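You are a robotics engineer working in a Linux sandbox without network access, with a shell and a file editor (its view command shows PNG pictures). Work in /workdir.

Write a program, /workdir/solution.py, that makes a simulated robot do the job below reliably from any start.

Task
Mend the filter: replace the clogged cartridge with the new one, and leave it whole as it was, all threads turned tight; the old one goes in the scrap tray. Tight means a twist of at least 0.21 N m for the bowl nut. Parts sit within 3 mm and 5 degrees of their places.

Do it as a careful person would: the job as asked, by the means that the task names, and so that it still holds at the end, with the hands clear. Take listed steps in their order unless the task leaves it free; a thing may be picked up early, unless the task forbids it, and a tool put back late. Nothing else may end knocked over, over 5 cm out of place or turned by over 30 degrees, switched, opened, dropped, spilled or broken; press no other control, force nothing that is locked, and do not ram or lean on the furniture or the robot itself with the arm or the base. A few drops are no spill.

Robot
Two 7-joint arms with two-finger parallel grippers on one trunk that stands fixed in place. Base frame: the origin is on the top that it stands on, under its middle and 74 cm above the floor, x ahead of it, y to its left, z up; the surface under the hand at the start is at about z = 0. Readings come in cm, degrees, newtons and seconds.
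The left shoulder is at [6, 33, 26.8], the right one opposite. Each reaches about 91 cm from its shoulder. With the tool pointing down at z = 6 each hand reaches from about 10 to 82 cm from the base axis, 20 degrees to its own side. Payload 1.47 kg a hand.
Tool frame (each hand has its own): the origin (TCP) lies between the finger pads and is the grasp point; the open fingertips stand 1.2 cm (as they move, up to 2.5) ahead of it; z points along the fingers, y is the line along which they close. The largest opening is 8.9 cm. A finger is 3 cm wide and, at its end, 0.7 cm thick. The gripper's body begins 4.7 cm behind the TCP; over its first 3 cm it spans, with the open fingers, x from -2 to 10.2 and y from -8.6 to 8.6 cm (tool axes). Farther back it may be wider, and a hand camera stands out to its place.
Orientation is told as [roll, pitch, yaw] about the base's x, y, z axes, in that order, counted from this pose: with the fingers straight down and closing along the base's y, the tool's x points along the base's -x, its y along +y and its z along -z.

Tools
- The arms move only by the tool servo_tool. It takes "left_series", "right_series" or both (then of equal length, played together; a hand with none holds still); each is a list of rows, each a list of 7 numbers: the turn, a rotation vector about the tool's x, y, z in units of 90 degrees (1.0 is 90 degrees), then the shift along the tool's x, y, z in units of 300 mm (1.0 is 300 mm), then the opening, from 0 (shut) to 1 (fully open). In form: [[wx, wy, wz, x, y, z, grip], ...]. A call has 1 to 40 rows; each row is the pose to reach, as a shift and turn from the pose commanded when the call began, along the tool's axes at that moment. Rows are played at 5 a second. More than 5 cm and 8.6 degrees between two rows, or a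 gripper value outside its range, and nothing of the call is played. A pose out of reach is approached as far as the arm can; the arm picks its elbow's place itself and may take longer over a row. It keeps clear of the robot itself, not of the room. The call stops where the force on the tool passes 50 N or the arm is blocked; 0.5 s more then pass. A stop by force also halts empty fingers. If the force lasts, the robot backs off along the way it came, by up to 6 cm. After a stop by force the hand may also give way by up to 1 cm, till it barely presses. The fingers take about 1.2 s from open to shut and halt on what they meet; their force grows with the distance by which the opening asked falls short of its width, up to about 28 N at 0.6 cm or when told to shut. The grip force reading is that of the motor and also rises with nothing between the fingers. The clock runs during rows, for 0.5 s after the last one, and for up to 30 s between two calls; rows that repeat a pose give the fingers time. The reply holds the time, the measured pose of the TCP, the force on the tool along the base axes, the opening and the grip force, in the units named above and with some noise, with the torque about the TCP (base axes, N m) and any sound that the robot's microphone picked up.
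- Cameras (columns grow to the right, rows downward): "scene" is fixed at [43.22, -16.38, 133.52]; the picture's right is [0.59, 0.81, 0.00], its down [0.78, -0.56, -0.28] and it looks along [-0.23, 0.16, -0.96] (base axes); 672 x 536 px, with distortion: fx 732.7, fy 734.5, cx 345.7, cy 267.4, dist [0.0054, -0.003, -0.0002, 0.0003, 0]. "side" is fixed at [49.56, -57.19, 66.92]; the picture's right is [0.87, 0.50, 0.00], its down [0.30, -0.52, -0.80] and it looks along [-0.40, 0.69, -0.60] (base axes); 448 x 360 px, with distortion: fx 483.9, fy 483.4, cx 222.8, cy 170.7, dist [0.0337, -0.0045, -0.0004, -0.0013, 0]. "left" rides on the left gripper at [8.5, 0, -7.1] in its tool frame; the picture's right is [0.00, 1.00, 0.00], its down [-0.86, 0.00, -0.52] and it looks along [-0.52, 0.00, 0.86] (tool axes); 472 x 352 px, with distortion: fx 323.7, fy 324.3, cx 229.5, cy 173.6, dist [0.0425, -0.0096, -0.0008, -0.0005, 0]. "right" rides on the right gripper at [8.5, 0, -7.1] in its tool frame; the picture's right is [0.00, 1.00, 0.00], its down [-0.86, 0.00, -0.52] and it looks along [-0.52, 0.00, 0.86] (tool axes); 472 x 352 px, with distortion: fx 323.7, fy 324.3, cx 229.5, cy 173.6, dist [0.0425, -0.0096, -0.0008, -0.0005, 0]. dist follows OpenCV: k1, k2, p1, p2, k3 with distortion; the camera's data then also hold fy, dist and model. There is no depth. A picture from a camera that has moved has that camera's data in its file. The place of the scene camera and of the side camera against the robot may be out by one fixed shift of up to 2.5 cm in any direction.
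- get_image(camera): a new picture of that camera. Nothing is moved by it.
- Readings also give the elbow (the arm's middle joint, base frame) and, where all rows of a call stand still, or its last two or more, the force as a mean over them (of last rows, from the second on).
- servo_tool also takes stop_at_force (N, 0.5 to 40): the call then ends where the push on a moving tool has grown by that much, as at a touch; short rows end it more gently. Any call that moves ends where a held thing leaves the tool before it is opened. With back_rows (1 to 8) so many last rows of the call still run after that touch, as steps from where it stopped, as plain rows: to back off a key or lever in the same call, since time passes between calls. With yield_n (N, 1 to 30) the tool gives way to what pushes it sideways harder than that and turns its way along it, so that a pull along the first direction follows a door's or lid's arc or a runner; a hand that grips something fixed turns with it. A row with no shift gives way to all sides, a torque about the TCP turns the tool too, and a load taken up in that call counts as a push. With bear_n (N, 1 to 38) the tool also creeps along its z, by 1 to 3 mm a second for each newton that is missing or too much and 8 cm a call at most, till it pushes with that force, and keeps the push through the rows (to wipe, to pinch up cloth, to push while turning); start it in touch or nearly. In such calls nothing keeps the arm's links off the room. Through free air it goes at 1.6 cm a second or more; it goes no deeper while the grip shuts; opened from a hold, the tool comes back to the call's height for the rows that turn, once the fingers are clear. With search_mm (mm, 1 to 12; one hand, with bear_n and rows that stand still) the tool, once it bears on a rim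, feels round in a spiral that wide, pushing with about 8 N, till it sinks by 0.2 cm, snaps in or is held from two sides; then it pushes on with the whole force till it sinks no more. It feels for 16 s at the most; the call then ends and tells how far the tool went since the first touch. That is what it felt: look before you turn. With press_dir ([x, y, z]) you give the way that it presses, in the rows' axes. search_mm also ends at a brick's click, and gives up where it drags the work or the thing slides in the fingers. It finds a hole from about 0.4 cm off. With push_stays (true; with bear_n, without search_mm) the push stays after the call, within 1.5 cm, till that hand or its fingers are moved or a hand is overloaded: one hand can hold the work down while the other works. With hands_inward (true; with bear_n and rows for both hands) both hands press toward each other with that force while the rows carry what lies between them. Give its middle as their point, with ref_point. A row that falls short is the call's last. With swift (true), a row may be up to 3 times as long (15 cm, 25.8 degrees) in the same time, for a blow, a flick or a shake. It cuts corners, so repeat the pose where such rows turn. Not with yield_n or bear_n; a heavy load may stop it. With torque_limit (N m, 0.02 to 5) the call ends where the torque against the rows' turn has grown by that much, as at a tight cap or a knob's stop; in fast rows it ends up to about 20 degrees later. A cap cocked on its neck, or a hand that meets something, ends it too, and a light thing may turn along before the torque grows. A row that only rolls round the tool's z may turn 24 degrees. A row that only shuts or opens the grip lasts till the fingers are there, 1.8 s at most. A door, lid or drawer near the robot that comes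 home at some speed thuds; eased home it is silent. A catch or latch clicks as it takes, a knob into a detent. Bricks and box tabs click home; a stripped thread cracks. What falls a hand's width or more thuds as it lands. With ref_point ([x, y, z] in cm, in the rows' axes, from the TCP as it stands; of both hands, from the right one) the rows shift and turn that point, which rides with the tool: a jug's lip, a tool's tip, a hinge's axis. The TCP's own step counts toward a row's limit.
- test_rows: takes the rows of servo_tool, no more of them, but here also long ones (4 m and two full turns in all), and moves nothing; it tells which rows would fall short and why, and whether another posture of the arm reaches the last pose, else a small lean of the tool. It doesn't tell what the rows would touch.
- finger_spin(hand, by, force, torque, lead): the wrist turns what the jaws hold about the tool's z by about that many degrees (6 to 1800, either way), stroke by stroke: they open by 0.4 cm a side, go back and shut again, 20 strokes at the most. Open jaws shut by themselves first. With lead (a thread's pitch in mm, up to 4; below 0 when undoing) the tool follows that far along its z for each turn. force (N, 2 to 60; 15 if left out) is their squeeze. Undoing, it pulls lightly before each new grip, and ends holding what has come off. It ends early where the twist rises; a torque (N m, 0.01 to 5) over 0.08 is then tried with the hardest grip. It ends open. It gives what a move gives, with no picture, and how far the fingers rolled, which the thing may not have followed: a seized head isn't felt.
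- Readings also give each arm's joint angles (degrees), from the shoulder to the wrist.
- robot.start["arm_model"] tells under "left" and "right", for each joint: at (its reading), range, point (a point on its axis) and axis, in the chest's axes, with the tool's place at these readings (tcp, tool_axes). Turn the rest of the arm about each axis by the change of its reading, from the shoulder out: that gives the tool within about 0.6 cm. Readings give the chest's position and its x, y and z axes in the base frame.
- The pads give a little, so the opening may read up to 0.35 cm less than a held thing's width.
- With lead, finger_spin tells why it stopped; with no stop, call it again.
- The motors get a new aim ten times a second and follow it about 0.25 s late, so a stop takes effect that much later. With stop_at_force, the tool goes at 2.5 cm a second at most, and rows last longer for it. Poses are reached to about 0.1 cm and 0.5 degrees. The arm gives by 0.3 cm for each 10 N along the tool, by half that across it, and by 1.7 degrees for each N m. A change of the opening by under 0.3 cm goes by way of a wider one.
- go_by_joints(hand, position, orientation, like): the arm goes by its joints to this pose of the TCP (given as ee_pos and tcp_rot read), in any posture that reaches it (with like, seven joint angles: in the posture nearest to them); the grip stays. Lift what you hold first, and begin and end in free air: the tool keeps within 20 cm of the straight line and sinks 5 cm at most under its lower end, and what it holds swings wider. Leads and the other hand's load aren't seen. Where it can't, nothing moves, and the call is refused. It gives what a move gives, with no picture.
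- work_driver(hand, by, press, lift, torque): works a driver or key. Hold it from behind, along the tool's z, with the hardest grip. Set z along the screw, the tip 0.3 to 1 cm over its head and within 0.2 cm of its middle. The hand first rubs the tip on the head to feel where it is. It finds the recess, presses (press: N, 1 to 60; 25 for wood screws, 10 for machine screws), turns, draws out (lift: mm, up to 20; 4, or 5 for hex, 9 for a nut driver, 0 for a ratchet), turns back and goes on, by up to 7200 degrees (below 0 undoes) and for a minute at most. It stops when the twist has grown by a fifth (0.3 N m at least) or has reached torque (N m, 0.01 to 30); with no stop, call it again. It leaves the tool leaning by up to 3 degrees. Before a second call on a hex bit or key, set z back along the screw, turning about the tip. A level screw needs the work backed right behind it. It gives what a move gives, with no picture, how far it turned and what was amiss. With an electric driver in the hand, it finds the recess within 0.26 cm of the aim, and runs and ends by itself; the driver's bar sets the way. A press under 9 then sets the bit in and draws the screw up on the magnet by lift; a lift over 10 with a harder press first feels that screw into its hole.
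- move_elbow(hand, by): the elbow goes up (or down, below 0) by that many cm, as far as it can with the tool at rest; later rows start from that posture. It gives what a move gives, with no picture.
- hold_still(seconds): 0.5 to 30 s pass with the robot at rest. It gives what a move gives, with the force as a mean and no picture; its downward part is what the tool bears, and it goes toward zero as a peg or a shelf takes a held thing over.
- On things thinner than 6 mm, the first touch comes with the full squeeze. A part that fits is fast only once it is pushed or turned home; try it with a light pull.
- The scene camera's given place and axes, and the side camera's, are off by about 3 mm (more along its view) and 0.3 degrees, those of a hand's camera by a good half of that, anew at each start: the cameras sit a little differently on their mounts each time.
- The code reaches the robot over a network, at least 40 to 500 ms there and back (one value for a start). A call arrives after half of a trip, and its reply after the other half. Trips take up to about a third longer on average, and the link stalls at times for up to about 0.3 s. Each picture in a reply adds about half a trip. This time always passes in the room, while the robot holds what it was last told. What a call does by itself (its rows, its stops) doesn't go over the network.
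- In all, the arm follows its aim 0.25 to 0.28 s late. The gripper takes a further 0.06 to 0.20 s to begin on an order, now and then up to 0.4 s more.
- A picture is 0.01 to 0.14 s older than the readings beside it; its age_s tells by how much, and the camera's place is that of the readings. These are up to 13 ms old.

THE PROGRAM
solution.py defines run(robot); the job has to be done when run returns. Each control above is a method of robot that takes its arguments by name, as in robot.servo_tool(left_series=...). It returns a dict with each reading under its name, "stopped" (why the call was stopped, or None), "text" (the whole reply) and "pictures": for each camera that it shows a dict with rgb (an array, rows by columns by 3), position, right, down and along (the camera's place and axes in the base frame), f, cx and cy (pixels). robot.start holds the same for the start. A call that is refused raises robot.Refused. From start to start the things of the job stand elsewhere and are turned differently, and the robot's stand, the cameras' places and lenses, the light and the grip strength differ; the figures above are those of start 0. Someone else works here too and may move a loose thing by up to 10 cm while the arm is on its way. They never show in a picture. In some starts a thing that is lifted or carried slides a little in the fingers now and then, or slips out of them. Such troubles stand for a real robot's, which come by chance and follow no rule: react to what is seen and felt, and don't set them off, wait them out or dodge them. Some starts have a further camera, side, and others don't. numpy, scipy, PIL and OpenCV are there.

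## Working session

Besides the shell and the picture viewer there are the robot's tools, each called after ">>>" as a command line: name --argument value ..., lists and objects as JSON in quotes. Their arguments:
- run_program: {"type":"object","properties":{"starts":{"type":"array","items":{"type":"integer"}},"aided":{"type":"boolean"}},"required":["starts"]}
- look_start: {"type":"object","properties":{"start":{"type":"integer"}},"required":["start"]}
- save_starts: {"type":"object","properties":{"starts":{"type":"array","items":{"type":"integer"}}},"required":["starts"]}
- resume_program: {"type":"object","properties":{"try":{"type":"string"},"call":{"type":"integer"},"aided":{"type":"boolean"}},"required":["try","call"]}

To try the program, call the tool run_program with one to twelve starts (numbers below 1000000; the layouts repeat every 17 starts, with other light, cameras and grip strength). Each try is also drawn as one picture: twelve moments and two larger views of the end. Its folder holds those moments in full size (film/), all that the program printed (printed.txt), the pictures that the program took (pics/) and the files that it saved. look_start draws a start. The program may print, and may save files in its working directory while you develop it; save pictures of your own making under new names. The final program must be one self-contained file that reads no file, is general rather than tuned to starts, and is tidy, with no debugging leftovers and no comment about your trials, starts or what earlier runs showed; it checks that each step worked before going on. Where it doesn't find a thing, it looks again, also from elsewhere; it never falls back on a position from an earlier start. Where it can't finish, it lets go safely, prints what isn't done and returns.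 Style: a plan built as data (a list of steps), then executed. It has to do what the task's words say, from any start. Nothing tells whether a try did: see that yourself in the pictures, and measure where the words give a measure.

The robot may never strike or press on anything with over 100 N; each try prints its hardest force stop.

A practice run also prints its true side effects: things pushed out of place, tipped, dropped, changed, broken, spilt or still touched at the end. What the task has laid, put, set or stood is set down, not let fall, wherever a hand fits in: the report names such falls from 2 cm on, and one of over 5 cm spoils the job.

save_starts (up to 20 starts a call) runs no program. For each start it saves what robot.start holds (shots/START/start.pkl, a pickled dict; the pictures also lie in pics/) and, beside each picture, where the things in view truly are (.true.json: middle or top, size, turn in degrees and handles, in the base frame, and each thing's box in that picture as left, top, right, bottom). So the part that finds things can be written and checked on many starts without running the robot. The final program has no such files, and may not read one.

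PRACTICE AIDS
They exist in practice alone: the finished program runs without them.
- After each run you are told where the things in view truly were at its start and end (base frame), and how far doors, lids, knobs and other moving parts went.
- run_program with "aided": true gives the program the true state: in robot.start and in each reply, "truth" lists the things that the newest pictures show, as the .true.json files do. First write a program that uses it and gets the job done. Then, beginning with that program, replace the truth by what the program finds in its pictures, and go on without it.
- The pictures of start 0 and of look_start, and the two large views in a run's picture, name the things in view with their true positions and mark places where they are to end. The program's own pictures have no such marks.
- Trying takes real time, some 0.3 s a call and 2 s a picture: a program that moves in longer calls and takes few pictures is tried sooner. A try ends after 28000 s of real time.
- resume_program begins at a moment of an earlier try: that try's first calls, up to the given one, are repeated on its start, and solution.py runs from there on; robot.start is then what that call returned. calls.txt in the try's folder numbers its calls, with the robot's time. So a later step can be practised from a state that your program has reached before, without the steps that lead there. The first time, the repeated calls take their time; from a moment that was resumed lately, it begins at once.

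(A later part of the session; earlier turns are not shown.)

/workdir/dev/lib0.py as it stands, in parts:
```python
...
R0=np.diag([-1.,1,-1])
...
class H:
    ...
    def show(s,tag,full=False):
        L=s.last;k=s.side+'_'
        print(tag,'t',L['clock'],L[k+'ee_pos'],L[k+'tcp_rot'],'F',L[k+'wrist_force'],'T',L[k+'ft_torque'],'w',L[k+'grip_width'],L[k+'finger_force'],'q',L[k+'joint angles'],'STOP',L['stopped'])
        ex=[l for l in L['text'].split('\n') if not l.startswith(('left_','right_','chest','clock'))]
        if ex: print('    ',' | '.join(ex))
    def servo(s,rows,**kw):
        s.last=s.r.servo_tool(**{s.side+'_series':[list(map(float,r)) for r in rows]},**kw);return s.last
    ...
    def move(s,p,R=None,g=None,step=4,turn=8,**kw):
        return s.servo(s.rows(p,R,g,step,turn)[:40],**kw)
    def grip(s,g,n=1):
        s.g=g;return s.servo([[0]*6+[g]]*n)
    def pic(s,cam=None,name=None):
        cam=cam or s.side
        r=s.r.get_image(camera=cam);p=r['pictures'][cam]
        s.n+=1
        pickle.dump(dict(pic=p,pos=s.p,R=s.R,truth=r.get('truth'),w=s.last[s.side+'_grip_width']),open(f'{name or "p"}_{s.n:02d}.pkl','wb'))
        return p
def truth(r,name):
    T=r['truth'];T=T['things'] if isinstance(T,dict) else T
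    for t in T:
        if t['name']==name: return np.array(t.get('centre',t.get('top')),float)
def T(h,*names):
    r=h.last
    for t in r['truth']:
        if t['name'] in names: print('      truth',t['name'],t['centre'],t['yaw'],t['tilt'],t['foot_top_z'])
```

View /workdir/v/a.png

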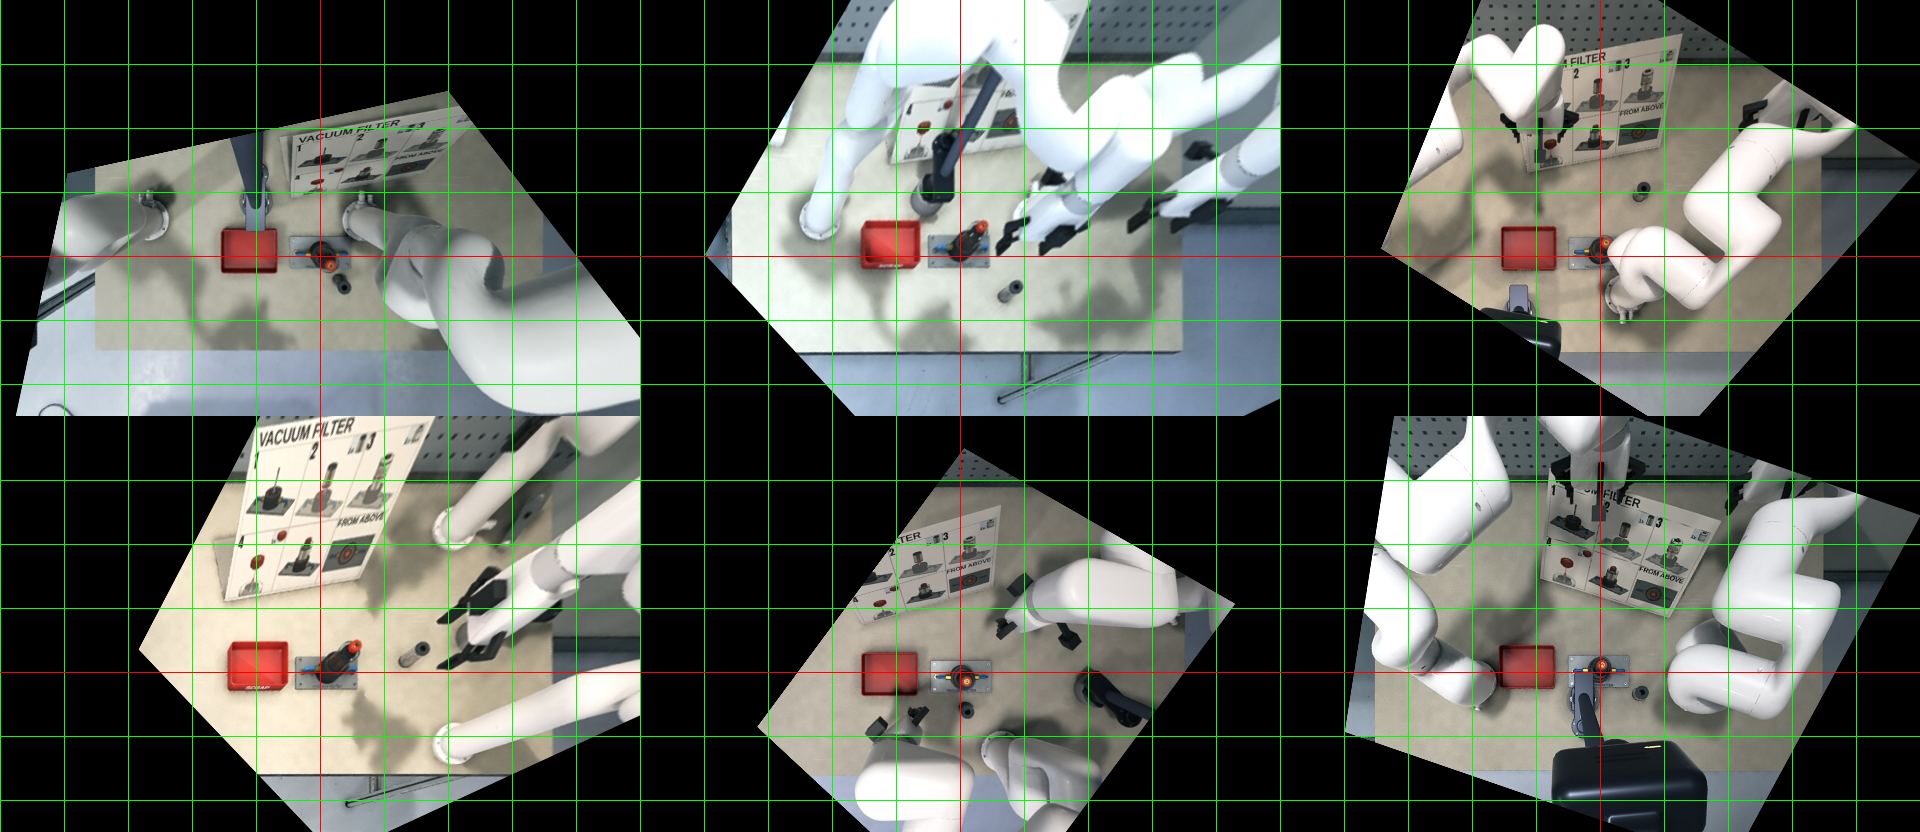

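```bash
cd /workdir; mkdir -p parts; cat > parts/10_body.py <<'E'
# ---------------------------------------------------------------- the robot's body
# The right arm stretched upward, seen from its shoulder; the left arm is its mirror image.

SIDES = ("left", "right")
SHOULDER = np.array([6.0, -33.0, 26.8])
MIRROR = {"left": np.array([1.0, -1.0, 1.0]), "right": np.ones(3)}
JOINT_POINTS = np.array([[0, 0, 0], [0, 0, 0], [0, 0, 29.3], [5.25, 0, 29.3],
                         [-2.5, 0, 63.55], [-2.5, 0, 63.55], [-10.1, 0, 73.25]])
TCP_POINT = np.array([-10.1, 0, 88.25])
JOINT_LOW = np.array([-175, -116, -175, -3, -175, -95, -175.0])
JOINT_HIGH = np.array([175, 118, 175, 181, 175, 178, 175.0])
FULL_OPENING = 8.9
TOOL = 8

# Capsules: link, one end, other end, radius. Link TOOL is given in the tool's frame.
LINK_CAPSULES = [
    (0, (0, 0, -24), (0, 0, -12), 4.9), (0, (-7, 0, -24), (-7, 0, -24), 3.0),
    (0, (0, 0, -28), (0, 0, -28), 6.6), (1, (0, 0, -8), (0, 0, 0), 4.8),
    (2, (0, 0, 0), (0, 8.5, 0), 5.0), (2, (0, 9.5, 4), (0, 9.5, 7), 4.2),
    (2, (0, 8.5, 11), (0, 0, 11), 4.8), (2, (0, 0, 15), (0, 0, 20), 4.5),
    (3, (1, 0, 24), (3, -1, 27), 4.4), (3, (5.25, 0.5, 29.3), (5.25, -7, 29.3), 4.6),
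    (4, (1.5, -7.5, 33), (-2.5, -7.5, 37), 4.0), (4, (-2.5, -3.5, 37), (-2.5, -3.5, 37), 4.2),
    (4, (-2.5, 0, 36), (-2.5, 0, 47), 4.2), (5, (-2.5, -3, 50), (-2.5, -7, 59), 3.3),
    (5, (-2.5, -7, 63.55), (-2.5, -3, 63.55), 3.6), (6, (-2.5, 1, 63.55), (-10.1, 0, 63.55), 3.9),
    (6, (-10.1, 0, 67), (-10.1, 0, 73), 4.1),
    (TOOL, (0, -1.5, -11.5), (0, 1.5, -11.5), 3.6), (TOOL, (0, -2.5, -7), (0, 2.5, -7), 2.4),
    (TOOL, (9, 0, -8), (9, 0, -8), 2.0), (TOOL, (6.3, 0, -11), (6.3, 0, -11), 1.3),
    (TOOL, (-4, 0, -10), (-4, 0, -10), 2.7)]
MAST_CAPSULES = [((-1, 0, 10), (-20, 0, 80), 1.8), ((0, 0, 1.5), (0, 0, 2.5), 5.3),
                 ((-9, 0, 9), (4, 0, 9), 3.0), ((-17, -6, 86), (-17, 6, 86), 9.0)]


def beads(a, b, radius):
    """Centres of the spheres that stand for a capsule."""
    return np.linspace(a, b, 1 + int(np.ceil(norm(np.subtract(b, a)) / (0.9 * radius))))


_spheres = [(link, c, r) for link, a, b, r in LINK_CAPSULES for c in beads(a, b, r)]
BODY_LINK, BODY_CENTRE, BODY_RADIUS = (np.array(column) for column in zip(*_spheres))
MAST = np.array([(*c, r) for a, b, r in MAST_CAPSULES for c in beads(a, b, max(r, 2.5))])


def fingertip(width):
    """How far the fingertips stand ahead of the TCP at this opening."""
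    return float(np.interp(width, [0, 3, 5.5, 7.5, FULL_OPENING], [2.5, 2.45, 2.15, 1.7, 1.2]))


def link_frames(side, joints):
    """Rotations and translations of all links and of the tool, for a batch of postures."""
    joints = np.atleast_2d(joints)
    rot = np.tile(np.eye(3), (len(joints), 1, 1))
    pos = np.tile(SHOULDER, (len(joints), 1))
    rots, places = [rot], [pos]
    for j, point in enumerate(JOINT_POINTS):
        turned = rot @ about("zy"[j % 2], joints[:, j])
        pos, rot = pos + rot @ point - turned @ point, turned
        rots.append(rot)
        places.append(pos)
    rots.append(rot * [-1, -1, 1])
    places.append(pos + rot @ TCP_POINT)
    flip = MIRROR[side]
    return np.stack(rots, 1) * flip * flip[:, None], np.stack(places, 1) * flip


def tool_pose(side, joints):
    rots, places = link_frames(side, joints)
    return places[0, TOOL], rots[0, TOOL]


def body_spheres(side, joints, width, load=()):
    """Centres (posture, sphere, 3), radii and links; load: spheres in the tool's frame."""
    extra = [(0, s * y, z, r) for s in (-1, 1) for y, z, r in (
        (width / 2 + 2.6, -5.5, 1.6), (width / 2 + 0.9, -2.8, 1.5))]
    extra += [(x, s * (width / 2 + 0.3), fingertip(width) - back, 0.8)
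              for s in (-1, 1) for x in (-0.8, 0.8) for back in (0.8, 2.4)]
    extra = np.array(extra + list(load))
    links = np.r_[BODY_LINK, [TOOL] * len(extra)]
    local = np.vstack([BODY_CENTRE * MIRROR[side], extra[:, :3]])
    rots, places = link_frames(side, joints)
    centres = np.einsum("nsij,sj->nsi", rots[:, links], local) + places[:, links]
    return centres, np.r_[BODY_RADIUS, extra[:, 3]], links


def postures(side, pos, rot, step=10):
    """The joint angles within their ranges that reach a pose, sampled round the last joint."""
    flip = MIRROR[side]
    pos, rot = np.asarray(pos) * flip - SHOULDER, rot * flip * flip[:, None]
    q7 = np.tile(np.arange(-170.0, 171, step), 2)
    branch = np.repeat([1, -1], len(q7) // 2)
    link6 = (rot * [-1, -1, 1]) @ about("z", -q7)
    wrist = pos + link6 @ (JOINT_POINTS[5] - TCP_POINT)
    upper, fore = JOINT_POINTS[3], JOINT_POINTS[5] - JOINT_POINTS[3]
    span = norm(wrist, axis=1)
    out, axis6 = wrist / span[:, None], link6[:, :, 1]
    with np.errstate(invalid="ignore", divide="ignore"):
        bend = np.arccos((span ** 2 - upper @ upper - fore @ fore) / (2 * norm(upper) * norm(fore)))
        q4 = np.degrees(bend + np.arctan2(upper[0], upper[2]) - np.arctan2(fore[0], fore[2]))
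        inner = upper + about("y", q4) @ fore
        slope = np.degrees(np.arctan2(inner[:, 0], inner[:, 2]))
        along = (axis6 * out).sum(1)
        across = unit(axis6 - along[:, None] * out)
        share = -along / np.tan(np.radians(q4 - slope)) / np.sqrt(1 - along ** 2)
        sag = share[:, None] * across + (branch * np.sqrt(1 - share ** 2))[:, None] * np.cross(out, across)
        link3 = np.stack([sag, np.cross(out, sag), out], 2) @ about("y", -slope)
        hand = (link3 @ about("y", q4)).transpose(0, 2, 1) @ link6
        found = [np.column_stack([
            np.degrees(np.arctan2(s * link3[:, 1, 2], s * link3[:, 0, 2])),
            np.degrees(s * np.arccos(link3[:, 2, 2])),
            np.degrees(np.arctan2(s * link3[:, 2, 1], -s * link3[:, 2, 0])), q4,
            np.degrees(np.arctan2(-hand[:, 0, 1], hand[:, 1, 1])),
            np.degrees(np.arctan2(-hand[:, 2, 0], hand[:, 2, 2])), q7]) for s in (1, -1)]
        found = np.vstack(found)
        return found[((found > JOINT_LOW) & (found < JOINT_HIGH)).all(1)]


def sphere_gaps(centres, radii, others):
    """Gaps (posture, sphere) to the nearest of a fixed set of spheres (x, y, z, radius)."""
    gaps = cdist(centres.reshape(-1, 3), others[:, :3]) - others[:, 3]
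    return gaps.min(1).reshape(centres.shape[:2]) - radii


def own_gap(centres, radii, links):
    """The least gap between those links of one arm that can meet."""
    a, b = np.nonzero((links[:, None] >= 4) & (links <= np.minimum(links[:, None] - 3, 4)))
    return (norm(centres[:, a] - centres[:, b], axis=2) - radii[a] - radii[b]).min(1)


E
cat > parts/00_head.py <<'E'
"""Replace the cartridge of a vacuum filter. Lengths are in cm, angles in degrees."""
from dataclasses import dataclass

import cv2
import numpy as np
from numpy.linalg import norm
from scipy.optimize import least_squares
from scipy.spatial.distance import cdist
from scipy.spatial.transform import Rotation

UP = np.array([0.0, 0.0, 1.0])
DOWNWARD = np.diag([-1.0, 1.0, -1.0])


def unit(v):
    return v / norm(v, axis=-1, keepdims=True)


def about(axis, degrees):
    """Rotation matrices about "x", "y" or "z", for one angle or an array of them."""
    angle = np.radians(degrees)
    k = "xyz".index(axis)
    i, j = (k + 1) % 3, (k + 2) % 3
    rot = np.zeros(np.shape(angle) + (3, 3))
    rot[..., k, k] = 1
    rot[..., i, i] = rot[..., j, j] = np.cos(angle)
    rot[..., j, i] = np.sin(angle)
    rot[..., i, j] = -np.sin(angle)
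    return rot


def pointing_down(yaw):
    return about("z", yaw) @ DOWNWARD


E
cat > dev/t1.py <<'E'
def gaps(side,q,oq,w):
    c,r,l=body_spheres(side,q,w);oc,orr,_=body_spheres('right' if side=='left' else 'left',oq,8.9)
    m=l>=2
    return np.column_stack([own_gap(c,r,l),sphere_gaps(c[:,m],r[m],MAST).min(1),sphere_gaps(c[:,m],r[m],np.c_[oc[0],orr]).min(1)]),c[:,l>=3][:,:12,2].min(1)
def run(robot):
    rng=np.random.default_rng(int(robot.start['left_ee_pos'][0]*100))
    h=H(robot,'left');out=[]
    def go(side,q):
        p,R=tool_pose(side,q)
        try: return robot.go_by_joints(hand=side,position=p.tolist(),orientation=Rot.from_matrix(R@R0).as_euler('xyz',degrees=True).tolist(),like=list(map(float,q)))
        except robot.Refused as e: print('refused',np.round(q),e)
    h.last=go('right',[-10,-10,0,100,0,90,0]) or h.last
    oq=h.last['right_joint angles']
    n=0
    while n<30:
        tg=np.array([[6,33],[0,0],[6,-33]][n%3],float)
        a=rng.uniform(*[(-120,30),(-70,110),(20,100)][n%3]);d=np.array([np.cos(np.radians(a)),np.sin(np.radians(a))])
        p=np.r_[tg+d*rng.uniform(14,26),rng.uniform(6,24)];R=pointing_down(rng.uniform(-180,180))
        Q=postures('left',p,R)
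        if not len(Q): continue
        g,low=gaps('left',Q,oq,8.9);ok=(g.min(1)>3.5)&(low>25)&(np.minimum(Q-JOINT_LOW,JOINT_HIGH-Q).min(1)>12)
        if not ok.any(): continue
        q=Q[ok][rng.integers(ok.sum())]
        assert norm(tool_pose('left',q)[0]-p)<1e-3
        q0=np.array(h.last['left_joint angles']);line=np.linspace(q0,q,40)
        r=go('left',q);n+=1
        print('go',p.round(1),'linegap',gaps('left',line,oq,8.9)[0].min(0).round(1),'ok' if r else 'REF', r and (np.abs(r['left_joint angles']-q).max().round(),round(r['clock']-h.last['clock'],1),r['stopped']))
        if not r: continue
        h.last=r
        h.move(p-np.r_[d,0]*12,step=.31)
        q1=np.array(h.last['left_joint angles'])
        why=[l for l in h.last['text'].split('\n') if 'reach' in l]
        c,rr,l=body_spheres('left',q1,8.9)
        print('   end',h.p,q.round(),q1.round(),gaps('left',q1,oq,8.9)[0].round(1),why and why[0].split(':')[2][:40],h.last['stopped'])
        out.append((q1,oq,why))
        h.move(p)
    pickle.dump(out,open('probe.pkl','wb'))
E
cat parts/00* parts/10* dev/lib0.py dev/t1.py > solution.py; python3 -c "
from solution import *
Q=postures('left',[19,-25,13],pointing_down(30));print(len(Q),[ (np.abs(tool_pose('left',q)[1]-pointing_down(30)).max().round(4),tool_pose('left',q)[0].round(3)) for q in Q[::30]])"
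```

```text
20 [(np.float64(0.0), array([ 19., -25.,  13.]))]
```

>>> run_program --starts '[5,22]' --aided true

```text
start 5: the program ran to its end; ended at 320 s after 83 calls; force stops 2, the hardest at 88 N; side effects: vf scrap was pushed out of place; picture: runs/010_start5/film.png
truly, at the start (base frame, cm): new cartridge middle [44.2, 18.0, 2.8], turned -141.0 degrees; filter bowl middle [45.0, 11.0, 7.2], turned 180.0 degrees; bowl nut middle [45.0, 11.0, 11.2], turned 180.0 degrees; clogged cartridge middle [45.0, 11.0, 6.8], turned 180.0 degrees; scrap top [67.0, 10.0, 0.4], turned 180.0 degrees; vacuum filter leaflet middle [56.5, -16.7, 13.3], turned 164.0 degrees
truly, at the end (base frame, cm): new cartridge middle [44.2, 18.0, 2.8], turned -141.0 degrees; filter bowl middle [45.0, 11.0, 7.2], turned 180.0 degrees; bowl nut middle [45.0, 11.0, 11.2], turned 173.0 degrees; clogged cartridge middle [45.0, 11.0, 6.8], turned 180.0 degrees; scrap top [73.6, 17.7, 0.4], turned 160.0 degrees; torch middle [-12.5, -33.0, 2.2], turned -125.0 degrees
 -10.6  17.9] linegap [8.2 5.4 8.2] ok (np.float64(3.0), 2.8, None)
   end [10.15 -5.24 17.86] [ -26.  -21.   92.  123.   24.   59. -130.] [  13.  -32.   65.  137.   33.   62. -126.] [[10.6  4.1  6.4]] [] None
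go [ 6.6 -9.1 12.4] linegap [14.   5.1  1.9] ok (np.float64(3.0), 4.7, None)
   end [  6.46 -14.97  12.32] [  2.  42.  93. 132. -49.  62.  70.] [ 18.  41.  81. 120. -47.  62.  67.] [[17.8  9.6 -0.1]]  the arm would meet the other arm; short None
go [28.2 26.2 19.9] linegap [7.8 1.5 4.1] ok (np.float64(3.0), 4.4, None)
   end [21.67 28.16 19.84] [  90.  -87.  -48.  155.  -50.  103. -110.] [  18.  -72.   -1.  169.   -1.   83. -164.] [[ 1.1 19.6 39.5]]  the arm would meet the robot's body; sh None
go [17.9 10.4 14.2] linegap [ 7.9 10.5 21.2] ok (np.float64(2.0), 3.6, None)
   end [ 7.56  4.27 14.17] [ 79. -40. -18. 165. -14.  55. -20.] [ 89. -30.  -2. 160.  -1.  50.  -6.] [[12.   2.4 13.4]] [] None
go [ 24.2 -21.1  23.3] linegap [10.9 10.6  5.3] ok (np.float64(1.0), 3.0, None)
   end [ 19.01 -24.39  23.31] [  34.   26.   47.   90.  -20.   72. -130.] [  42.   30.   47.   85.  -23.   74. -123.] [[20.6 19.3 -0. ]]  the arm would meet the other arm; short None
go [ 8.6  9.3 17.6] linegap [ 3.9  2.9 -4.7] ok (np.float64(2.0), 4.0, None)
   end [ 7.73 17.62 17.56] [  18.  -22.   53.  139. -159.  -57.  -90.] [  64.  -30.   13.  153. -172.  -57.  -75.] [[ 2.1  9.9 24.5]]  the arm would meet the robot's body; sh None
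go [21.3 12.1 14.9] linegap [ 4.2 -0.4  3. ] ok (np.float64(3.0), 5.4, None)
   end [10.89  6.25 14.99] [-12. -73.  58. 159.  54.  85.   0.] [  8. -79.  61. 156.  59.  91.  22.] [[ 4.5  4.2 18.2]] [] None
go [ 20.1 -19.1  13.6] linegap [ 4.3 10.1  3.6] ok (np.float64(1.0), 3.8, None)
   end [ 17.16 -21.97  13.59] [  14.   49.   77.  105.  -52.   71. -140.] [  23.   50.   73.  100.  -50.   71. -138.] [[21.2 15.9  0. ]]  the arm would meet the other arm; short None
refused [-141.   81. -148.  167.   32.   92.   90.] it found no way there; nothing moved
go [ 8.3 16.  18.7] linegap [3.  5.  3.6] REF None
go [ 19.  -10.4   9.7] linegap [13.8 10.2 -0.1] ok (np.float64(5.0), 5.5, None)
   end [ 8.4  -4.55  9.71] [-58. -12. 131. 130.  14.  42.  80.] [-40.   8. 126. 147. -11.  39. 112.] [[ 9.6 -1.5 10.8]] [] None
go [ 10.5 -10.2  17.8] linegap [13.2  7.3 -0.8] ok (np.float64(4.0), 3.6, None)
   end [  9.65 -14.52  17.77] [-25.   9. 111. 129. -11.  55. -60.] [-25. -14. 107. 120.  16.  57. -78.] [[15.1  9.8  0.7]]  the arm would meet the other arm; short None

start 22: the program ran to its end; ended at 265 s after 75 calls; force stops 3, the hardest at 53 N; side effects: none; picture: runs/010_start22/film.png
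truly, at the start (base frame, cm): new cartridge middle [44.2, 18.0, 2.8], turned -141.0 degrees; filter bowl middle [45.0, 11.0, 7.2], turned -180.0 degrees; bowl nut middle [45.0, 11.0, 11.2], turned -180.0 degrees; clogged cartridge middle [45.0, 11.0, 6.8], turned 180.0 degrees; scrap top [67.0, 10.0, 0.4], turned 180.0 degrees; vacuum filter leaflet middle [56.6, -16.7, 13.3], turned 164.0 degrees
truly, at the end (base frame, cm): new cartridge middle [44.2, 18.0, 2.8], turned -141.0 degrees; filter bowl middle [45.0, 11.0, 7.2], turned 180.0 degrees; bowl nut middle [45.0, 11.0, 11.2], turned 177.0 degrees; clogged cartridge middle [45.0, 11.0, 6.8], turned 180.0 degrees; scrap top [67.0, 10.0, 0.4], turned 180.0 degrees; torch middle [-12.5, -33.0, 2.2], turned -125.0 degrees
9 -2.1] REF None
refused [-162.   22. -125.  158. -151.  -38.   80.] it found no way there; nothing moved
go [ 7.4 14.9  7.8] linegap [ 3.4  0.2 19.9] REF None
go [ 20.  -11.4  13.8] linegap [ 3.4 -3.1 -5.5] ok (np.float64(5.0), 6.7, None)
   end [ 9.47 -5.4  13.87] [ -71.  -47.  118.   89. -136.  -70.   30.] [ -42.  -38.  105.  113. -137.  -63.   35.] [[13.9  2.3  1.6]] [] None
go [ 24.2 -23.7  16.4] linegap [11.9  7.7 -3.9] ok (np.float64(0.0), 3.8, None)
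   end [ 19.94 -25.89  16.29] [ 49.  30.  30.  90. -16.  63. -20.] [ 53.  33.  30.  87. -18.  65. -15.] [[21.8 18.8  1.2]]  the arm would meet the other arm; short None
go [21.6 39.2 19.6] linegap [ 5.6 17.   4.8] ok (np.float64(6.0), 4.8, None)
   end [18.2  37.91 19.52] [  97.   41. -143.  151. -155.  -66.  120.] [  77.   62. -144.  159. -148.  -79.   94.] [[ 2.1 15.8 27.3]]  the arm would meet the robot's body; sh None
go [24.3  7.1 19.1] linegap [ 5.7 16.3 20. ] ok (np.float64(2.0), 5.7, None)
   end [12.89  3.62 19.07] [ 73. -29. -17. 149. -10.  59. -50.] [ 79. -32.  -2. 152.  -1.  59. -36.] [[14.2  7.8 13.1]] [] None
go [ 15.  -12.6  11.1] linegap [11.2  7.3  4.8] ok (np.float64(7.0), 5.0, None)
   end [ 12.88 -17.39  11.06] [-61. -11. 139. 127.  10.  45. 160.] [-58. -21. 137. 117.  19.  48. 158.] [[17.8 10.1  0.2]]  the arm would meet the other arm; short None
refused [-149.  -60.  -63.  156.  126.  -72.  110.] it found no way there; nothing moved
go [-3.  14.3 12.9] linegap [7.9 5.5 5. ] REF None
refused [-143.  -48. -116.   76.  137.  -81.  150.] it found no way there; nothing moved
go [ 22.6 -12.6  20.1] linegap [10.  -4.5 -4.1] REF None
refused [-155.   21. -122.  133.   20.   60.   40.] it found no way there; nothing moved
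go [ 7.9 -7.3 19.7] linegap [12.6 -3.7  5. ] REF None
go [29.  40.7 15.8] linegap [9.8 9.1 5. ] ok (np.float64(1.0), 5.1, None)
   end [18.53 37.19 15.74] [ -2. -46. -17. 165. -14.  61. -50.] [ -7. -87. -10. 178. -10.  89. -50.] [[ 1.5 16.7 38.4]]  the arm would meet the robot's body; sh None
go [13.5 12.7  9.2] linegap [ 8.2  8.9 20.9] ok (np.float64(2.0), 4.2, None)
   end [8.35 7.98 9.4 ] [136. -13. -58. 149. 163. -39. -60.] [176.  -3. -90. 142. 175. -38. -61.] [[12.3  3.  16. ]]  joint 1, 5 at its end (1 is at the shou None
go [ 24.  -23.9  15.7] linegap [ 8.   5.8 -7.7] ok (np.float64(5.0), 5.2, None)
   end [ 18.18 -26.82  15.68] [ 21.  74.  94.  86. -75.  95.  70.] [ 30.  70.  88.  82. -70.  92.  73.] [[18.2 18.9  0.3]]  the arm would meet the other arm; short None
```

```bash
cd /workdir; cat runs/010_start*/printed.txt | grep "would meet" | sed -E 's/.*\[\[(.*)\]\]  the arm would meet/\1/' | sort -k4 | cut -c1-45 | paste - - - ; cat runs/010_start*/printed.txt | grep "^go" | sed -E 's/.*linegap//; s/np.float64//' | cut -c1-60| paste - - -;  cat runs/010_start*/printed.txt | grep "end" | grep -v "would meet" | sed -E 's/ \[[^]]*\] \[[^]]*\] \[\[/ [/' | cut -c1-70 | paste - -
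```

```text
20.6 19.3 -0.  the other arm; short None	21.2 15.9  0.  the other arm; short None	12.5  1.2 20.  the robot's body; sh None
10.3  5.3 -0.5 the other arm; short None	15.1  9.8  0.7 the other arm; short None	17.2  6.4  0.5 the other arm; short None
17.8  9.6 -0.1 the other arm; short None	17.8 10.1  0.2 the other arm; short None	18.2 18.9  0.3 the other arm; short None
19.6  9.1  1.8 the other arm; short None	20.4  8.5  1.3 the other arm; short None	21.3  9.1  0.5 the other arm; short None
21.8 18.8  1.2 the other arm; short None	 0.7 19.6 27.2 the robot's body; sh None	 1.1 19.6 39.5 the robot's body; sh None
 1.3 14.7 30.4 the robot's body; sh None	 1.4 16.5 30.8 the robot's body; sh None	 1.5 16.7 38.4 the robot's body; sh None
 1.8  9.7 31.4 the robot's body; sh None	 1.8 14.1 32.9 the robot's body; sh None	 1.8 20.1 39.4 the robot's body; sh None
 2.  15.3 29.2 the robot's body; sh None	 2.1  9.9 24.5 the robot's body; sh None	 2.1 15.8 27.3 the robot's body; sh None
 2.1 20.  40.8 the robot's body; sh None	 7.2  0.5 15.1 the robot's body; sh None	10.2  0.9 22.2 the robot's body; sh None
11.9 -0.5 21.5 the robot's body; sh None	14.8  0.7 18.3 the robot's body; sh None	15.2  1.  11.9 the robot's body; sh None
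20.6  2.4  1.1 the robot's body; sh None	22.2 18.2  0.7 the robot's body; sh None	
 [ 6.3  4.1 21.1] REF None	 [17.5  8.   3.9] ok ((4.0), 2.9, None)	 [19.9 -4.5 -6.6] REF None
 [4.8 3.1 3.7] ok ((0.0), 5.4, None)	 [ 7.8 10.5 12.2] ok ((3.0), 5.6, None)	 [12.9  8.7  4.2] ok ((1.0), 5.8, None)
 [7.1 9.2 4.2] ok ((1.0), 4.5, None)	 [ 6.9  7.  23.2] ok ((1.0), 4.1, None)	 [ 8.  -4.7 -7.4] REF None
 [ 7.2  3.7 14.2] ok ((2.0), 4.8, None)	 [ 7.2  4.1 15.8] ok ((7.0), 3.7, None)	 [10.6  4.5  4.3] ok ((3.0), 5.4, None)
 [ 6.3 11.1  4.6] ok ((3.0), 4.1, None)	 [4.  9.2 7.1] ok ((0.0), 4.5, None)	 [3.9 9.1 8.7] ok ((4.0), 3.1, None)
 [ 8.1 13.1  9.2] ok ((50.0), 3.2, 'stopped (left hand): the	 [ 3.5  5.2 19.5] ok ((0.0), 5.5, None)	 [ 3.4 -3.9 -2.1] REF None
 [ 3.4  0.2 19.9] REF None	 [ 3.4 -3.1 -5.5] ok ((5.0), 6.7, None)	 [11.9  7.7 -3.9] ok ((0.0), 3.8, None)
 [ 5.6 17.   4.8] ok ((6.0), 4.8, None)	 [ 5.7 16.3 20. ] ok ((2.0), 5.7, None)	 [11.2  7.3  4.8] ok ((7.0), 5.0, None)
 [7.9 5.5 5. ] REF None	 [10.  -4.5 -4.1] REF None	 [12.6 -3.7  5. ] REF None
 [9.8 9.1 5. ] ok ((1.0), 5.1, None)	 [ 8.2  8.9 20.9] ok ((2.0), 4.2, None)	 [ 8.   5.8 -7.7] ok ((5.0), 5.2, None)
 [ 3.5 12.  29.9] ok ((5.0), 3.7, None)	 [ 3.6 -2.1 13.6] ok ((3.0), 3.9, None)	 [ 7.9 -2.2 -0.7] ok ((3.0), 5.3, None)
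 [10.4 14.1  9. ] ok ((1.0), 5.0, None)	 [10.4  6.9 11.9] ok ((2.0), 6.3, None)	 [10.6  6.  -3. ] ok ((3.0), 6.1, None)
 [7.5 6.8 4.7] ok ((3.0), 5.7, None)	 [ 2.6  3.8 19.8] ok ((229.0), 2.4, 'stopped (left hand): th	 [ 5.  -3.3 -7.7] REF None
 [ 5.   4.4 19.2] ok ((6.0), 6.9, None)	 [ 4.5  4.1 17.9] ok ((2.0), 6.2, None)	 [ 5.6  1.6 -1.6] ok ((2.0), 4.5, None)
 [7.1 7.5 5.6] ok ((96.0), 3.0, 'stopped (left hand): the fo	 [-2.5  7.2 22.5] ok ((3.0), 4.1, None)	 [ 5.7 -2.7  5. ] ok ((2.0), 3.1, None)
 [3.9 6.4 8.4] ok ((2.0), 4.1, None)	 [ 2.4  6.2 24.3] REF None	 [ 3.9 -3.1  1.6] REF None
 [ 3.9  1.1 10.3] ok ((1.0), 3.9, None)	 [8.2 5.4 8.2] ok ((3.0), 2.8, None)	 [14.   5.1  1.9] ok ((3.0), 4.7, None)
 [7.8 1.5 4.1] ok ((3.0), 4.4, None)	 [ 7.9 10.5 21.2] ok ((2.0), 3.6, None)	 [10.9 10.6  5.3] ok ((1.0), 3.0, None)
 [ 3.9  2.9 -4.7] ok ((2.0), 4.0, None)	 [ 4.2 -0.4  3. ] ok ((3.0), 5.4, None)	 [ 4.3 10.1  3.6] ok ((1.0), 3.8, None)
 [3.  5.  3.6] REF None	 [13.8 10.2 -0.1] ok ((5.0), 5.5, None)	 [13.2  7.3 -0.8] ok ((4.0), 3.6, None)
   end [10.22 -6.92 21.38] [17.2  4.2  4.6]] [] None	   end [ 7.82  3.05 16.72] [14.3  2.1 14.6]] [] None
   end [ 7.47 10.22  6.81] [11.5  2.  18.1]]  joint 1, 5 at its end (1	   end [42.28  5.48 11.17] [17.5 19.3 32.9]] [] stopped in row 11 (lef
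   end [ 9.47 -5.4  13.87] [13.9  2.3  1.6]] [] None	   end [12.89  3.62 19.07] [14.2  7.8 13.1]] [] None
   end [8.35 7.98 9.4 ] [12.3  3.  16. ]]  joint 1, 5 at its end (1 is	   end [ 6.05  0.42 14.84] [10.3 -0.5 10. ]] [] None
   end [6.88 3.79 5.71] [11.1  0.  21.4]]  joint 7 at its end (1 is at	   end [12.27 20.44 15.56] [ 0.9 13.6 29.1]] [] None
   end [33.94 16.99 11.14] [18.8 17.5 26.6]] [] None	   end [ 7.32 20.17 14.1 ] [ 1.7 11.1 29.4]] [] None
   end [10.15 -5.24 17.86] [10.6  4.1  6.4]] [] None	   end [ 7.56  4.27 14.17] [12.   2.4 13.4]] [] None
   end [10.89  6.25 14.99] [ 4.5  4.2 18.2]] [] None	   end [ 8.4  -4.55  9.71] [ 9.6 -1.5 10.8]] [] None
```

```bash
cd /workdir; cat > dev/t1.py <<'E'
def run(robot):
    h=H(robot,'left');Z=UP;c=np.array([45,11,0.])
    def sh(tag):
        L=h.last;print(tag,L['clock'],h.p,L['left_tcp_rot'],'F',L['left_wrist_force'],'T',L['left_ft_torque'],L['left_grip_width'],L['left_finger_force'],(L['stopped'] or '')[:70])
    def go(p,yaw):
        R=pointing_down(yaw);Q=postures('left',p,R,2);q=Q[np.argmin(np.abs(Q[:,[2,4]]).sum(1))]
        h.last=robot.go_by_joints(hand='left',position=list(map(float,p)),orientation=[0,0,yaw],like=q.tolist());sh('go')
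    def rel(d,n=1,**kw):
        h.servo([[0,0,0,*(h.R.T@np.array(d)/30*k/n),h.g] for k in range(1,n+1)],**kw)
    go([33,12,30],90);go([20.5,7.3,20],90);h.pic();go([20.5,7.3,11],90);h.pic()
    for i in range(3): h.last=robot.hold_still(seconds=.5);sh('hold')
    for d in (.03,.03,.03,-.03,-.03,-.03,-.03): rel([d,0,0]);sh('x%+.2f'%d)
    for d in (.05,.05,-.05,-.05,-.05): rel([0,d,0]);sh('y%+.2f'%d)
    for d in (-1,-1,-1): rel([0,0,d],2);sh('z%+.2f'%d)
    R=pointing_down(90)
    for i in range(5): h.move([20.5,7.3,5.5],R);sh('settle')
    h.pic();h.grip(0);sh('grip');rel([0,0,3],3);h.pic();rel([0,0,11],4);go(c+Z*19,90);h.pic()
    rel([0,0,-8],16,stop_at_force=4);sh('down');T(h,'new cartridge')
    rel([0,0,-2],16,stop_at_force=4);sh('down');T(h,'new cartridge')
    h.grip(.7);sh('open');T(h,'new cartridge');rel([0,0,5],3);h.pic();T(h,'new cartridge');h.g=1;rel([0,0,4],2)
    b=truth(h.last,'filter bowl')*[1,1,0]
    go(b+Z*18,90);go(b+Z*6.3,90);h.pic();h.grip(0);rel([0,0,14],5);go(c+Z*20,90);h.pic()
    rel([0,0,-7],14,stop_at_force=4);sh('down');h.pic();T(h,'filter bowl')
E
cat parts/00* parts/10* dev/lib0.py dev/t1.py > solution.py; tail -3 runs/005_start1/calls.txt
```

```text
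79 250.0 s get_image
80 250.8 s servo_tool
81 250.8 s get_image
```

>>> resume_program --try "runs/005_start1" --call 77 --aided true

```text
start 1: the program ran to its end; ended at 309 s after 50 calls; force stops 0; side effects: vf bowl is still touched; picture: runs/011_start1/film.png
truly, at the start (base frame, cm): new cartridge middle [20.5, 7.3, 2.8], turned 99.0 degrees; filter bowl middle [45.0, 11.0, 7.2], turned -180.0 degrees; bowl nut middle [45.0, 11.0, 11.2], turned -180.0 degrees; clogged cartridge middle [45.0, 11.0, 6.8], turned 180.0 degrees; scrap top [67.0, 10.0, 0.4], turned 180.0 degrees; vacuum filter leaflet middle [57.3, -23.8, 13.3], turned -170.0 degrees; scrap tray middle [67.0, 10.0, 1.8], turned 180.0 degrees
truly, at the end (base frame, cm): new cartridge middle [45.0, 11.0, 6.8], turned 100.0 degrees; filter bowl middle [45.0, 11.0, 9.8], turned -180.0 degrees; bowl nut middle [40.0, 22.0, 0.9], turned -104.0 degrees; clogged cartridge middle [67.0, 9.9, 3.2], turned 179.0 degrees; scrap top [67.0, 10.0, 0.4], turned 180.0 degrees; scrap tray middle [67.0, 10.0, 1.8], turned 180.0 degrees; vacuum filter leaflet middle [57.3, -23.8, 13.3], turned -170.0 degrees
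8.88 0.1 
y+0.05 266.7 [20.45  7.38 10.99] [0.0, 0.0, 89.9] F [-0.2, -0.7, -0.7] T [-0.01, 0.0, -0.04] 8.88 0.0 
y-0.05 267.4 [20.46  7.38 10.99] [0.0, 0.0, 89.9] F [-0.3, 0.2, -0.1] T [0.0, 0.02, 0.03] 8.88 0.0 
y-0.05 268.2 [20.51  7.31 10.97] [0.0, 0.0, 89.9] F [0.8, 0.3, 0.2] T [-0.02, -0.01, -0.02] 8.88 0.0 
y-0.05 269.0 [20.46  7.24 10.97] [0.0, 0.0, 89.9] F [-0.7, 0.1, -0.4] T [-0.05, 0.01, 0.01] 8.88 0.0 
z-1.00 269.9 [20.39  7.27 10.02] [0.0, -0.1, 89.9] F [0.7, 0.1, -0.5] T [-0.02, 0.02, -0.02] 8.88 0.0 
z-1.00 270.9 [20.39  7.23  9.03] [0.0, 0.0, 89.9] F [0.4, 0.7, -0.2] T [-0.01, 0.04, 0.04] 8.88 0.1 
z-1.00 271.9 [20.39  7.31  7.98] [0.0, -0.1, 89.9] F [0.5, 0.3, 0.8] T [-0.03, 0.04, 0.0] 8.88 0.1 
settle 272.6 [20.53  7.22  5.51] [0.1, -0.1, 89.9] F [-0.1, -0.1, 0.4] T [-0.05, 0.01, 0.03] 8.88 0.1 
settle 273.4 [20.58  7.3   5.53] [0.0, 0.0, 89.9] F [0.6, -0.2, -0.3] T [-0.01, 0.0, 0.01] 8.88 0.0 
settle 274.1 [20.44  7.3   5.43] [0.0, 0.0, 90.4] F [0.7, 0.0, 0.4] T [0.02, 0.01, 0.01] 8.88 0.2 
settle 274.9 [20.43  7.31  5.54] [0.0, 0.0, 89.9] F [0.6, 0.0, 0.3] T [0.0, 0.02, 0.05] 8.88 0.1 
settle 275.7 [20.59  7.3   5.53] [0.0, 0.0, 89.9] F [-0.3, -0.5, -0.2] T [0.01, 0.01, -0.01] 8.88 0.2 
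grip 278.0 [20.6   7.28  5.54] [-0.2, 0.2, 89.9] F [-0.5, -0.8, 0.7] T [-0.02, 0.0, 0.01] 3.92 27.1 
go 282.8 [44.94 10.95 19.06] [0.0, 0.1, 90.0] F [-0.1, -0.3, -0.3] T [0.02, 0.01, -0.01] 3.92 27.1 
down 287.4 [45.01 11.01 11.09] [0.0, 0.2, 90.0] F [-0.1, 0.3, -0.3] T [0.0, 0.04, 0.01] 3.92 27.0 
      truth new cartridge [45.0, 11.0, 8.3] 100.0 0 [5.6, 11.1]
down 290.9 [45.02 11.01  9.54] [0.0, 0.1, 90.0] F [-0.2, -0.2, 0.0] T [0.0, -0.02, -0.04] 3.92 26.6 stopped in row 15 (left hand): the force on the tool changed by as muc
      truth new cartridge [45.0, 11.0, 6.8] 100.0 0 [4.0, 9.5]
open 292.3 [45.02 11.02  9.53] [0.0, 0.1, 90.0] F [0.0, -0.6, 0.4] T [0.04, 0.05, 0.0] 6.24 0.0 
      truth new cartridge [45.0, 11.0, 6.8] 100.0 0 [4.0, 9.5]
      truth new cartridge [45.0, 11.0, 6.8] 100.0 0 [4.0, 9.5]
go 297.2 [50.15 23.06 18.03] [0.0, 0.2, 89.8] F [0.0, -0.3, -0.1] T [0.02, -0.01, -0.02] 8.86 0.0 
go 299.4 [50.16 23.11  6.31] [0.1, 0.1, 90.0] F [1.1, -0.8, 0.7] T [0.0, 0.01, 0.02] 8.86 0.0 
go 305.2 [45.02 10.93 19.92] [0.0, 0.1, 90.0] F [-0.4, 0.4, 0.5] T [0.02, 0.0, -0.04] 5.61 27.5 
down 308.6 [45.05 10.99 12.93] [0.1, 0.1, 89.9] F [0.0, -0.1, -0.8] T [0.01, 0.02, 0.02] 5.61 27.8 
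      truth filter bowl [45.0, 11.0, 9.8] -180.0 0 [6.6, 12.9]
```

```bash
cd /workdir; head -16 runs/011_start1/printed.txt | cut -c1-110; tail -1 runs/011_start1/calls.txt
python3 - <<'E'
s=open('dev/t1.py').read()
s=s[:s.index("    go([33,12,30],90)")]+'''    h.g=0
    for off in (.15,.22):
        h.move(c+[0,off,12.9],n if 0 else None);sh('off')
        rel([0,0,-1.6],16,stop_at_force=5);sh('down');T(h,'filter bowl')
        h.move([h.p[0],h.p[1],12.9],step=.5)
    h.move(c+[0,0,12.9]);sh('off')
    rel([0,0,-3],24,stop_at_force=5);sh('down');T(h,'filter bowl');h.pic()
    h.grip(1);rel([0,0,5],3);h.pic();T(h,'filter bowl')
    n=truth(h.last,'bowl nut')*[1,1,0]
    go(n+Z*16,90);h.grip(.55);go(n+Z*6,90);h.pic();h.move(n+Z*2.8,step=.5,stop_at_force=4);sh('nut');h.grip(0);sh('grip');h.pic()
    rel([0,0,14],5);go(c+Z*16,90);h.pic();T(h,'bowl nut')
    for off in (0,.1,.2,.3,0):
        h.move(c+[0,off,15.5],step=.5);sh('off')
        rel([0,0,-2.4],30,stop_at_force=4);sh('down');T(h,'bowl nut')
    h.pic()
    for k in range(3):
        h.last=robot.finger_spin(hand='left',by=1800,force=28,lead=1.0,torque=.3);h.show('spin');T(h,'bowl nut')
        if h.last['stopped']: break
    h.pic()
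'''
open('dev/t1.py','w').write(s)
E
cat parts/00* parts/10* dev/lib0.py dev/t1.py > solution.py
```

```text
go 254.2 [32.96 12.03 29.97] [0.0, 0.0, 89.8] F [0.0, 0.2, 0.1] T [0.01, -0.05, 0.03] 8.88 0.0 
go 255.3 [20.48  7.33 19.97] [-0.1, -0.2, 89.9] F [0.1, 0.8, -0.7] T [-0.04, 0.01, 0.0] 8.88 0.2 
go 256.6 [20.52  7.34 10.98] [0.1, -0.2, 89.9] F [-0.8, -0.4, 0.2] T [0.01, 0.03, -0.01] 8.88 0.0 
hold 257.7 [20.53  7.32 11.01] [0.0, 0.0, 89.9] F [0.4, -1.0, 0.1] T [-0.01, 0.0, -0.06] 8.88 0.0 
hold 258.8 [20.53  7.32 11.01] [0.0, 0.0, 89.9] F [0.0, 0.1, -0.9] T [-0.01, 0.02, 0.01] 8.88 0.0 
hold 259.8 [20.53  7.32 11.01] [0.0, 0.0, 89.9] F [-0.3, 0.3, -0.3] T [-0.02, -0.01, -0.05] 8.88 0.0 
x+0.03 260.6 [20.53  7.32 11.01] [0.0, 0.0, 89.9] F [0.1, 0.4, -0.3] T [0.0, -0.01, 0.0] 8.88 0.0 
x+0.03 261.4 [20.53  7.32 11.01] [0.0, 0.0, 89.9] F [-0.4, -0.5, -0.1] T [-0.03, 0.02, -0.02] 8.88 0.1 
x+0.03 262.1 [20.59  7.23 10.99] [0.0, 0.0, 89.9] F [0.8, 0.5, -0.5] T [-0.03, 0.01, 0.0] 8.88 0.1 
x-0.03 262.9 [20.51  7.31 10.98] [0.0, 0.0, 89.9] F [0.2, -0.7, 0.0] T [-0.03, 0.03, -0.01] 8.88 0.1 
x-0.03 263.6 [20.51  7.31 10.98] [0.0, 0.0, 89.9] F [0.0, 0.0, 0.3] T [-0.01, -0.01, -0.02] 8.88 0.1 
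x-0.03 264.4 [20.51  7.31 10.98] [0.0, 0.0, 89.9] F [-0.7, -0.5, -0.2] T [0.02, -0.04, 0.03] 8.88 0.1 
x-0.03 265.1 [20.51  7.31 10.98] [0.0, 0.0, 89.9] F [0.2, 0.2, -0.5] T [0.01, 0.01, 0.02] 8.88 0.1 
y+0.05 265.9 [20.51  7.31 10.98] [0.0, 0.0, 89.9] F [-0.1, -0.2, -0.3] T [0.0, 0.01, 0.0] 8.88 0.1 
y+0.05 266.7 [20.45  7.38 10.99] [0.0, 0.0, 89.9] F [-0.2, -0.7, -0.7] T [-0.01, 0.0, -0.04] 8.88 0.0 
y-0.05 267.4 [20.46  7.38 10.99] [0.0, 0.0, 89.9] F [-0.3, 0.2, -0.1] T [0.0, 0.02, 0.03] 8.88 0.0 
127 308.7 s get_image
```

>>> resume_program --try "runs/011_start1" --call 127 --aided true

```text
start 1: the program ran to its end; ended at 536 s after 37 calls; force stops 0; side effects: none; picture: runs/012_start1/film.png
truly, at the start (base frame, cm): new cartridge middle [20.5, 7.3, 2.8], turned 99.0 degrees; filter bowl middle [45.0, 11.0, 7.2], turned -180.0 degrees; bowl nut middle [45.0, 11.0, 11.2], turned -180.0 degrees; clogged cartridge middle [45.0, 11.0, 6.8], turned 180.0 degrees; scrap top [67.0, 10.0, 0.4], turned 180.0 degrees; vacuum filter leaflet middle [57.3, -23.8, 13.3], turned -170.0 degrees; scrap tray middle [67.0, 10.0, 1.8], turned 180.0 degrees
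truly, at the end (base frame, cm): new cartridge middle [45.0, 11.0, 6.8], turned 100.0 degrees; filter bowl middle [45.0, 11.0, 7.2], turned -180.0 degrees; bowl nut middle [45.0, 11.0, 11.2], turned -134.0 degrees; clogged cartridge middle [67.0, 9.9, 3.2], turned 179.0 degrees; scrap top [67.0, 10.0, 0.4], turned 180.0 degrees; scrap tray middle [67.0, 10.0, 1.8], turned 180.0 degrees; vacuum filter leaflet middle [57.3, -23.8, 13.3], turned -170.0 degrees
5, -1.2, 0.0] T [0.03, -0.03, 0.0] 2.88 27.9 
down 346.7 [44.99 10.99 13.65] [-0.1, 0.0, 90.0] F [0.4, 1.0, 0.5] T [0.04, -0.06, 0.0] 2.88 28.3 stopped in row 24 (left hand): the force on the tool changed by as muc
      truth bowl nut [45.0, 11.0, 11.8] -104.0 0 [10.9, 12.6]
off 348.1 [45.01 11.03 15.53] [0.1, 0.1, 90.0] F [0.9, 0.7, -0.2] T [0.02, 0.02, 0.01] 2.88 28.0 
down 353.6 [45.   11.   13.65] [0.0, 0.1, 90.0] F [0.9, -0.1, 0.1] T [-0.03, -0.01, 0.0] 2.88 28.6 stopped in row 25 (left hand): the force on the tool changed by as muc
      truth bowl nut [45.0, 11.0, 11.8] -104.0 0 [10.9, 12.7]
off 355.0 [45.   11.33 15.56] [0.0, 0.1, 90.0] F [0.0, -0.3, -0.6] T [-0.01, 0.01, 0.01] 2.88 27.7 
down 359.3 [45.04 11.3  14.36] [0.1, 0.0, 90.0] F [1.0, 0.4, 0.1] T [-0.01, 0.03, 0.01] 2.88 28.2 stopped in row 19 (left hand): the force on the tool changed by as muc
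      truth bowl nut [45.0, 11.3, 12.5] -104.0 0 [11.6, 13.4]
off 360.4 [44.98 11.31 15.52] [0.0, 0.1, 90.0] F [-0.6, 0.1, 0.5] T [0.01, 0.02, -0.03] 2.88 28.2 
down 364.6 [45.02 11.28 14.35] [0.1, 0.0, 90.0] F [-1.0, 0.2, 0.9] T [-0.01, -0.02, -0.02] 2.88 27.6 stopped in row 18 (left hand): the force on the tool changed by as muc
      truth bowl nut [45.0, 11.3, 12.5] -104.0 0 [11.6, 13.4]
off 365.7 [44.98 10.93 15.61] [0.0, 0.1, 90.0] F [-0.3, 0.2, -0.4] T [-0.01, 0.01, -0.03] 2.88 28.3 
down 371.8 [45.   10.99 13.66] [0.0, 0.1, 90.0] F [-0.2, -0.9, 0.8] T [-0.04, -0.03, -0.03] 2.88 28.2 stopped in row 27 (left hand): the force on the tool changed by as muc
      truth bowl nut [45.0, 11.0, 11.8] -104.0 0 [10.9, 12.6]
spin t 436.2 [45.0, 10.97, 13.47] [0.6, 0.3, -0.7] F [-0.1, 0.3, -0.1] T [0.01, 0.0, 0.01] w 4.44 0.1 q [7.0, 3.7, 22.8, 129.2, -2.5, 48.0, -149.2] STOP None
     fingers rolled: 990.0 | strokes: 7
      truth bowl nut [45.0, 11.0, 11.5] -15.0 0 [10.6, 12.4]
spin t 500.1 [45.01, 10.98, 13.24] [-0.1, -0.2, -0.9] F [-0.1, 0.4, 1.1] T [0.0, 0.0, -0.03] w 4.44 0.1 q [9.4, 3.4, 20.2, 130.1, -1.7, 46.5, -150.2] STOP None
     fingers rolled: 900.0 | strokes: 6
      truth bowl nut [45.0, 11.0, 11.2] 165.0 0 [10.4, 12.1]
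spin t 536.2 [44.97, 11.06, 13.14] [0.1, 0.1, 121.5] F [-0.2, -0.6, -0.4] T [0.02, 0.02, 0.0] w 4.41 0.0 q [13.8, 3.4, 15.6, 130.2, -1.1, 46.6, -28.4] STOP the twist at the wrist rose to the torque asked for
     fingers rolled: 285.0 | strokes: 4 | stopped: the twist at the wrist rose to the torque asked for
      truth bowl nut [45.0, 11.0, 11.2] -134.0 0 [10.3, 12.0]
```

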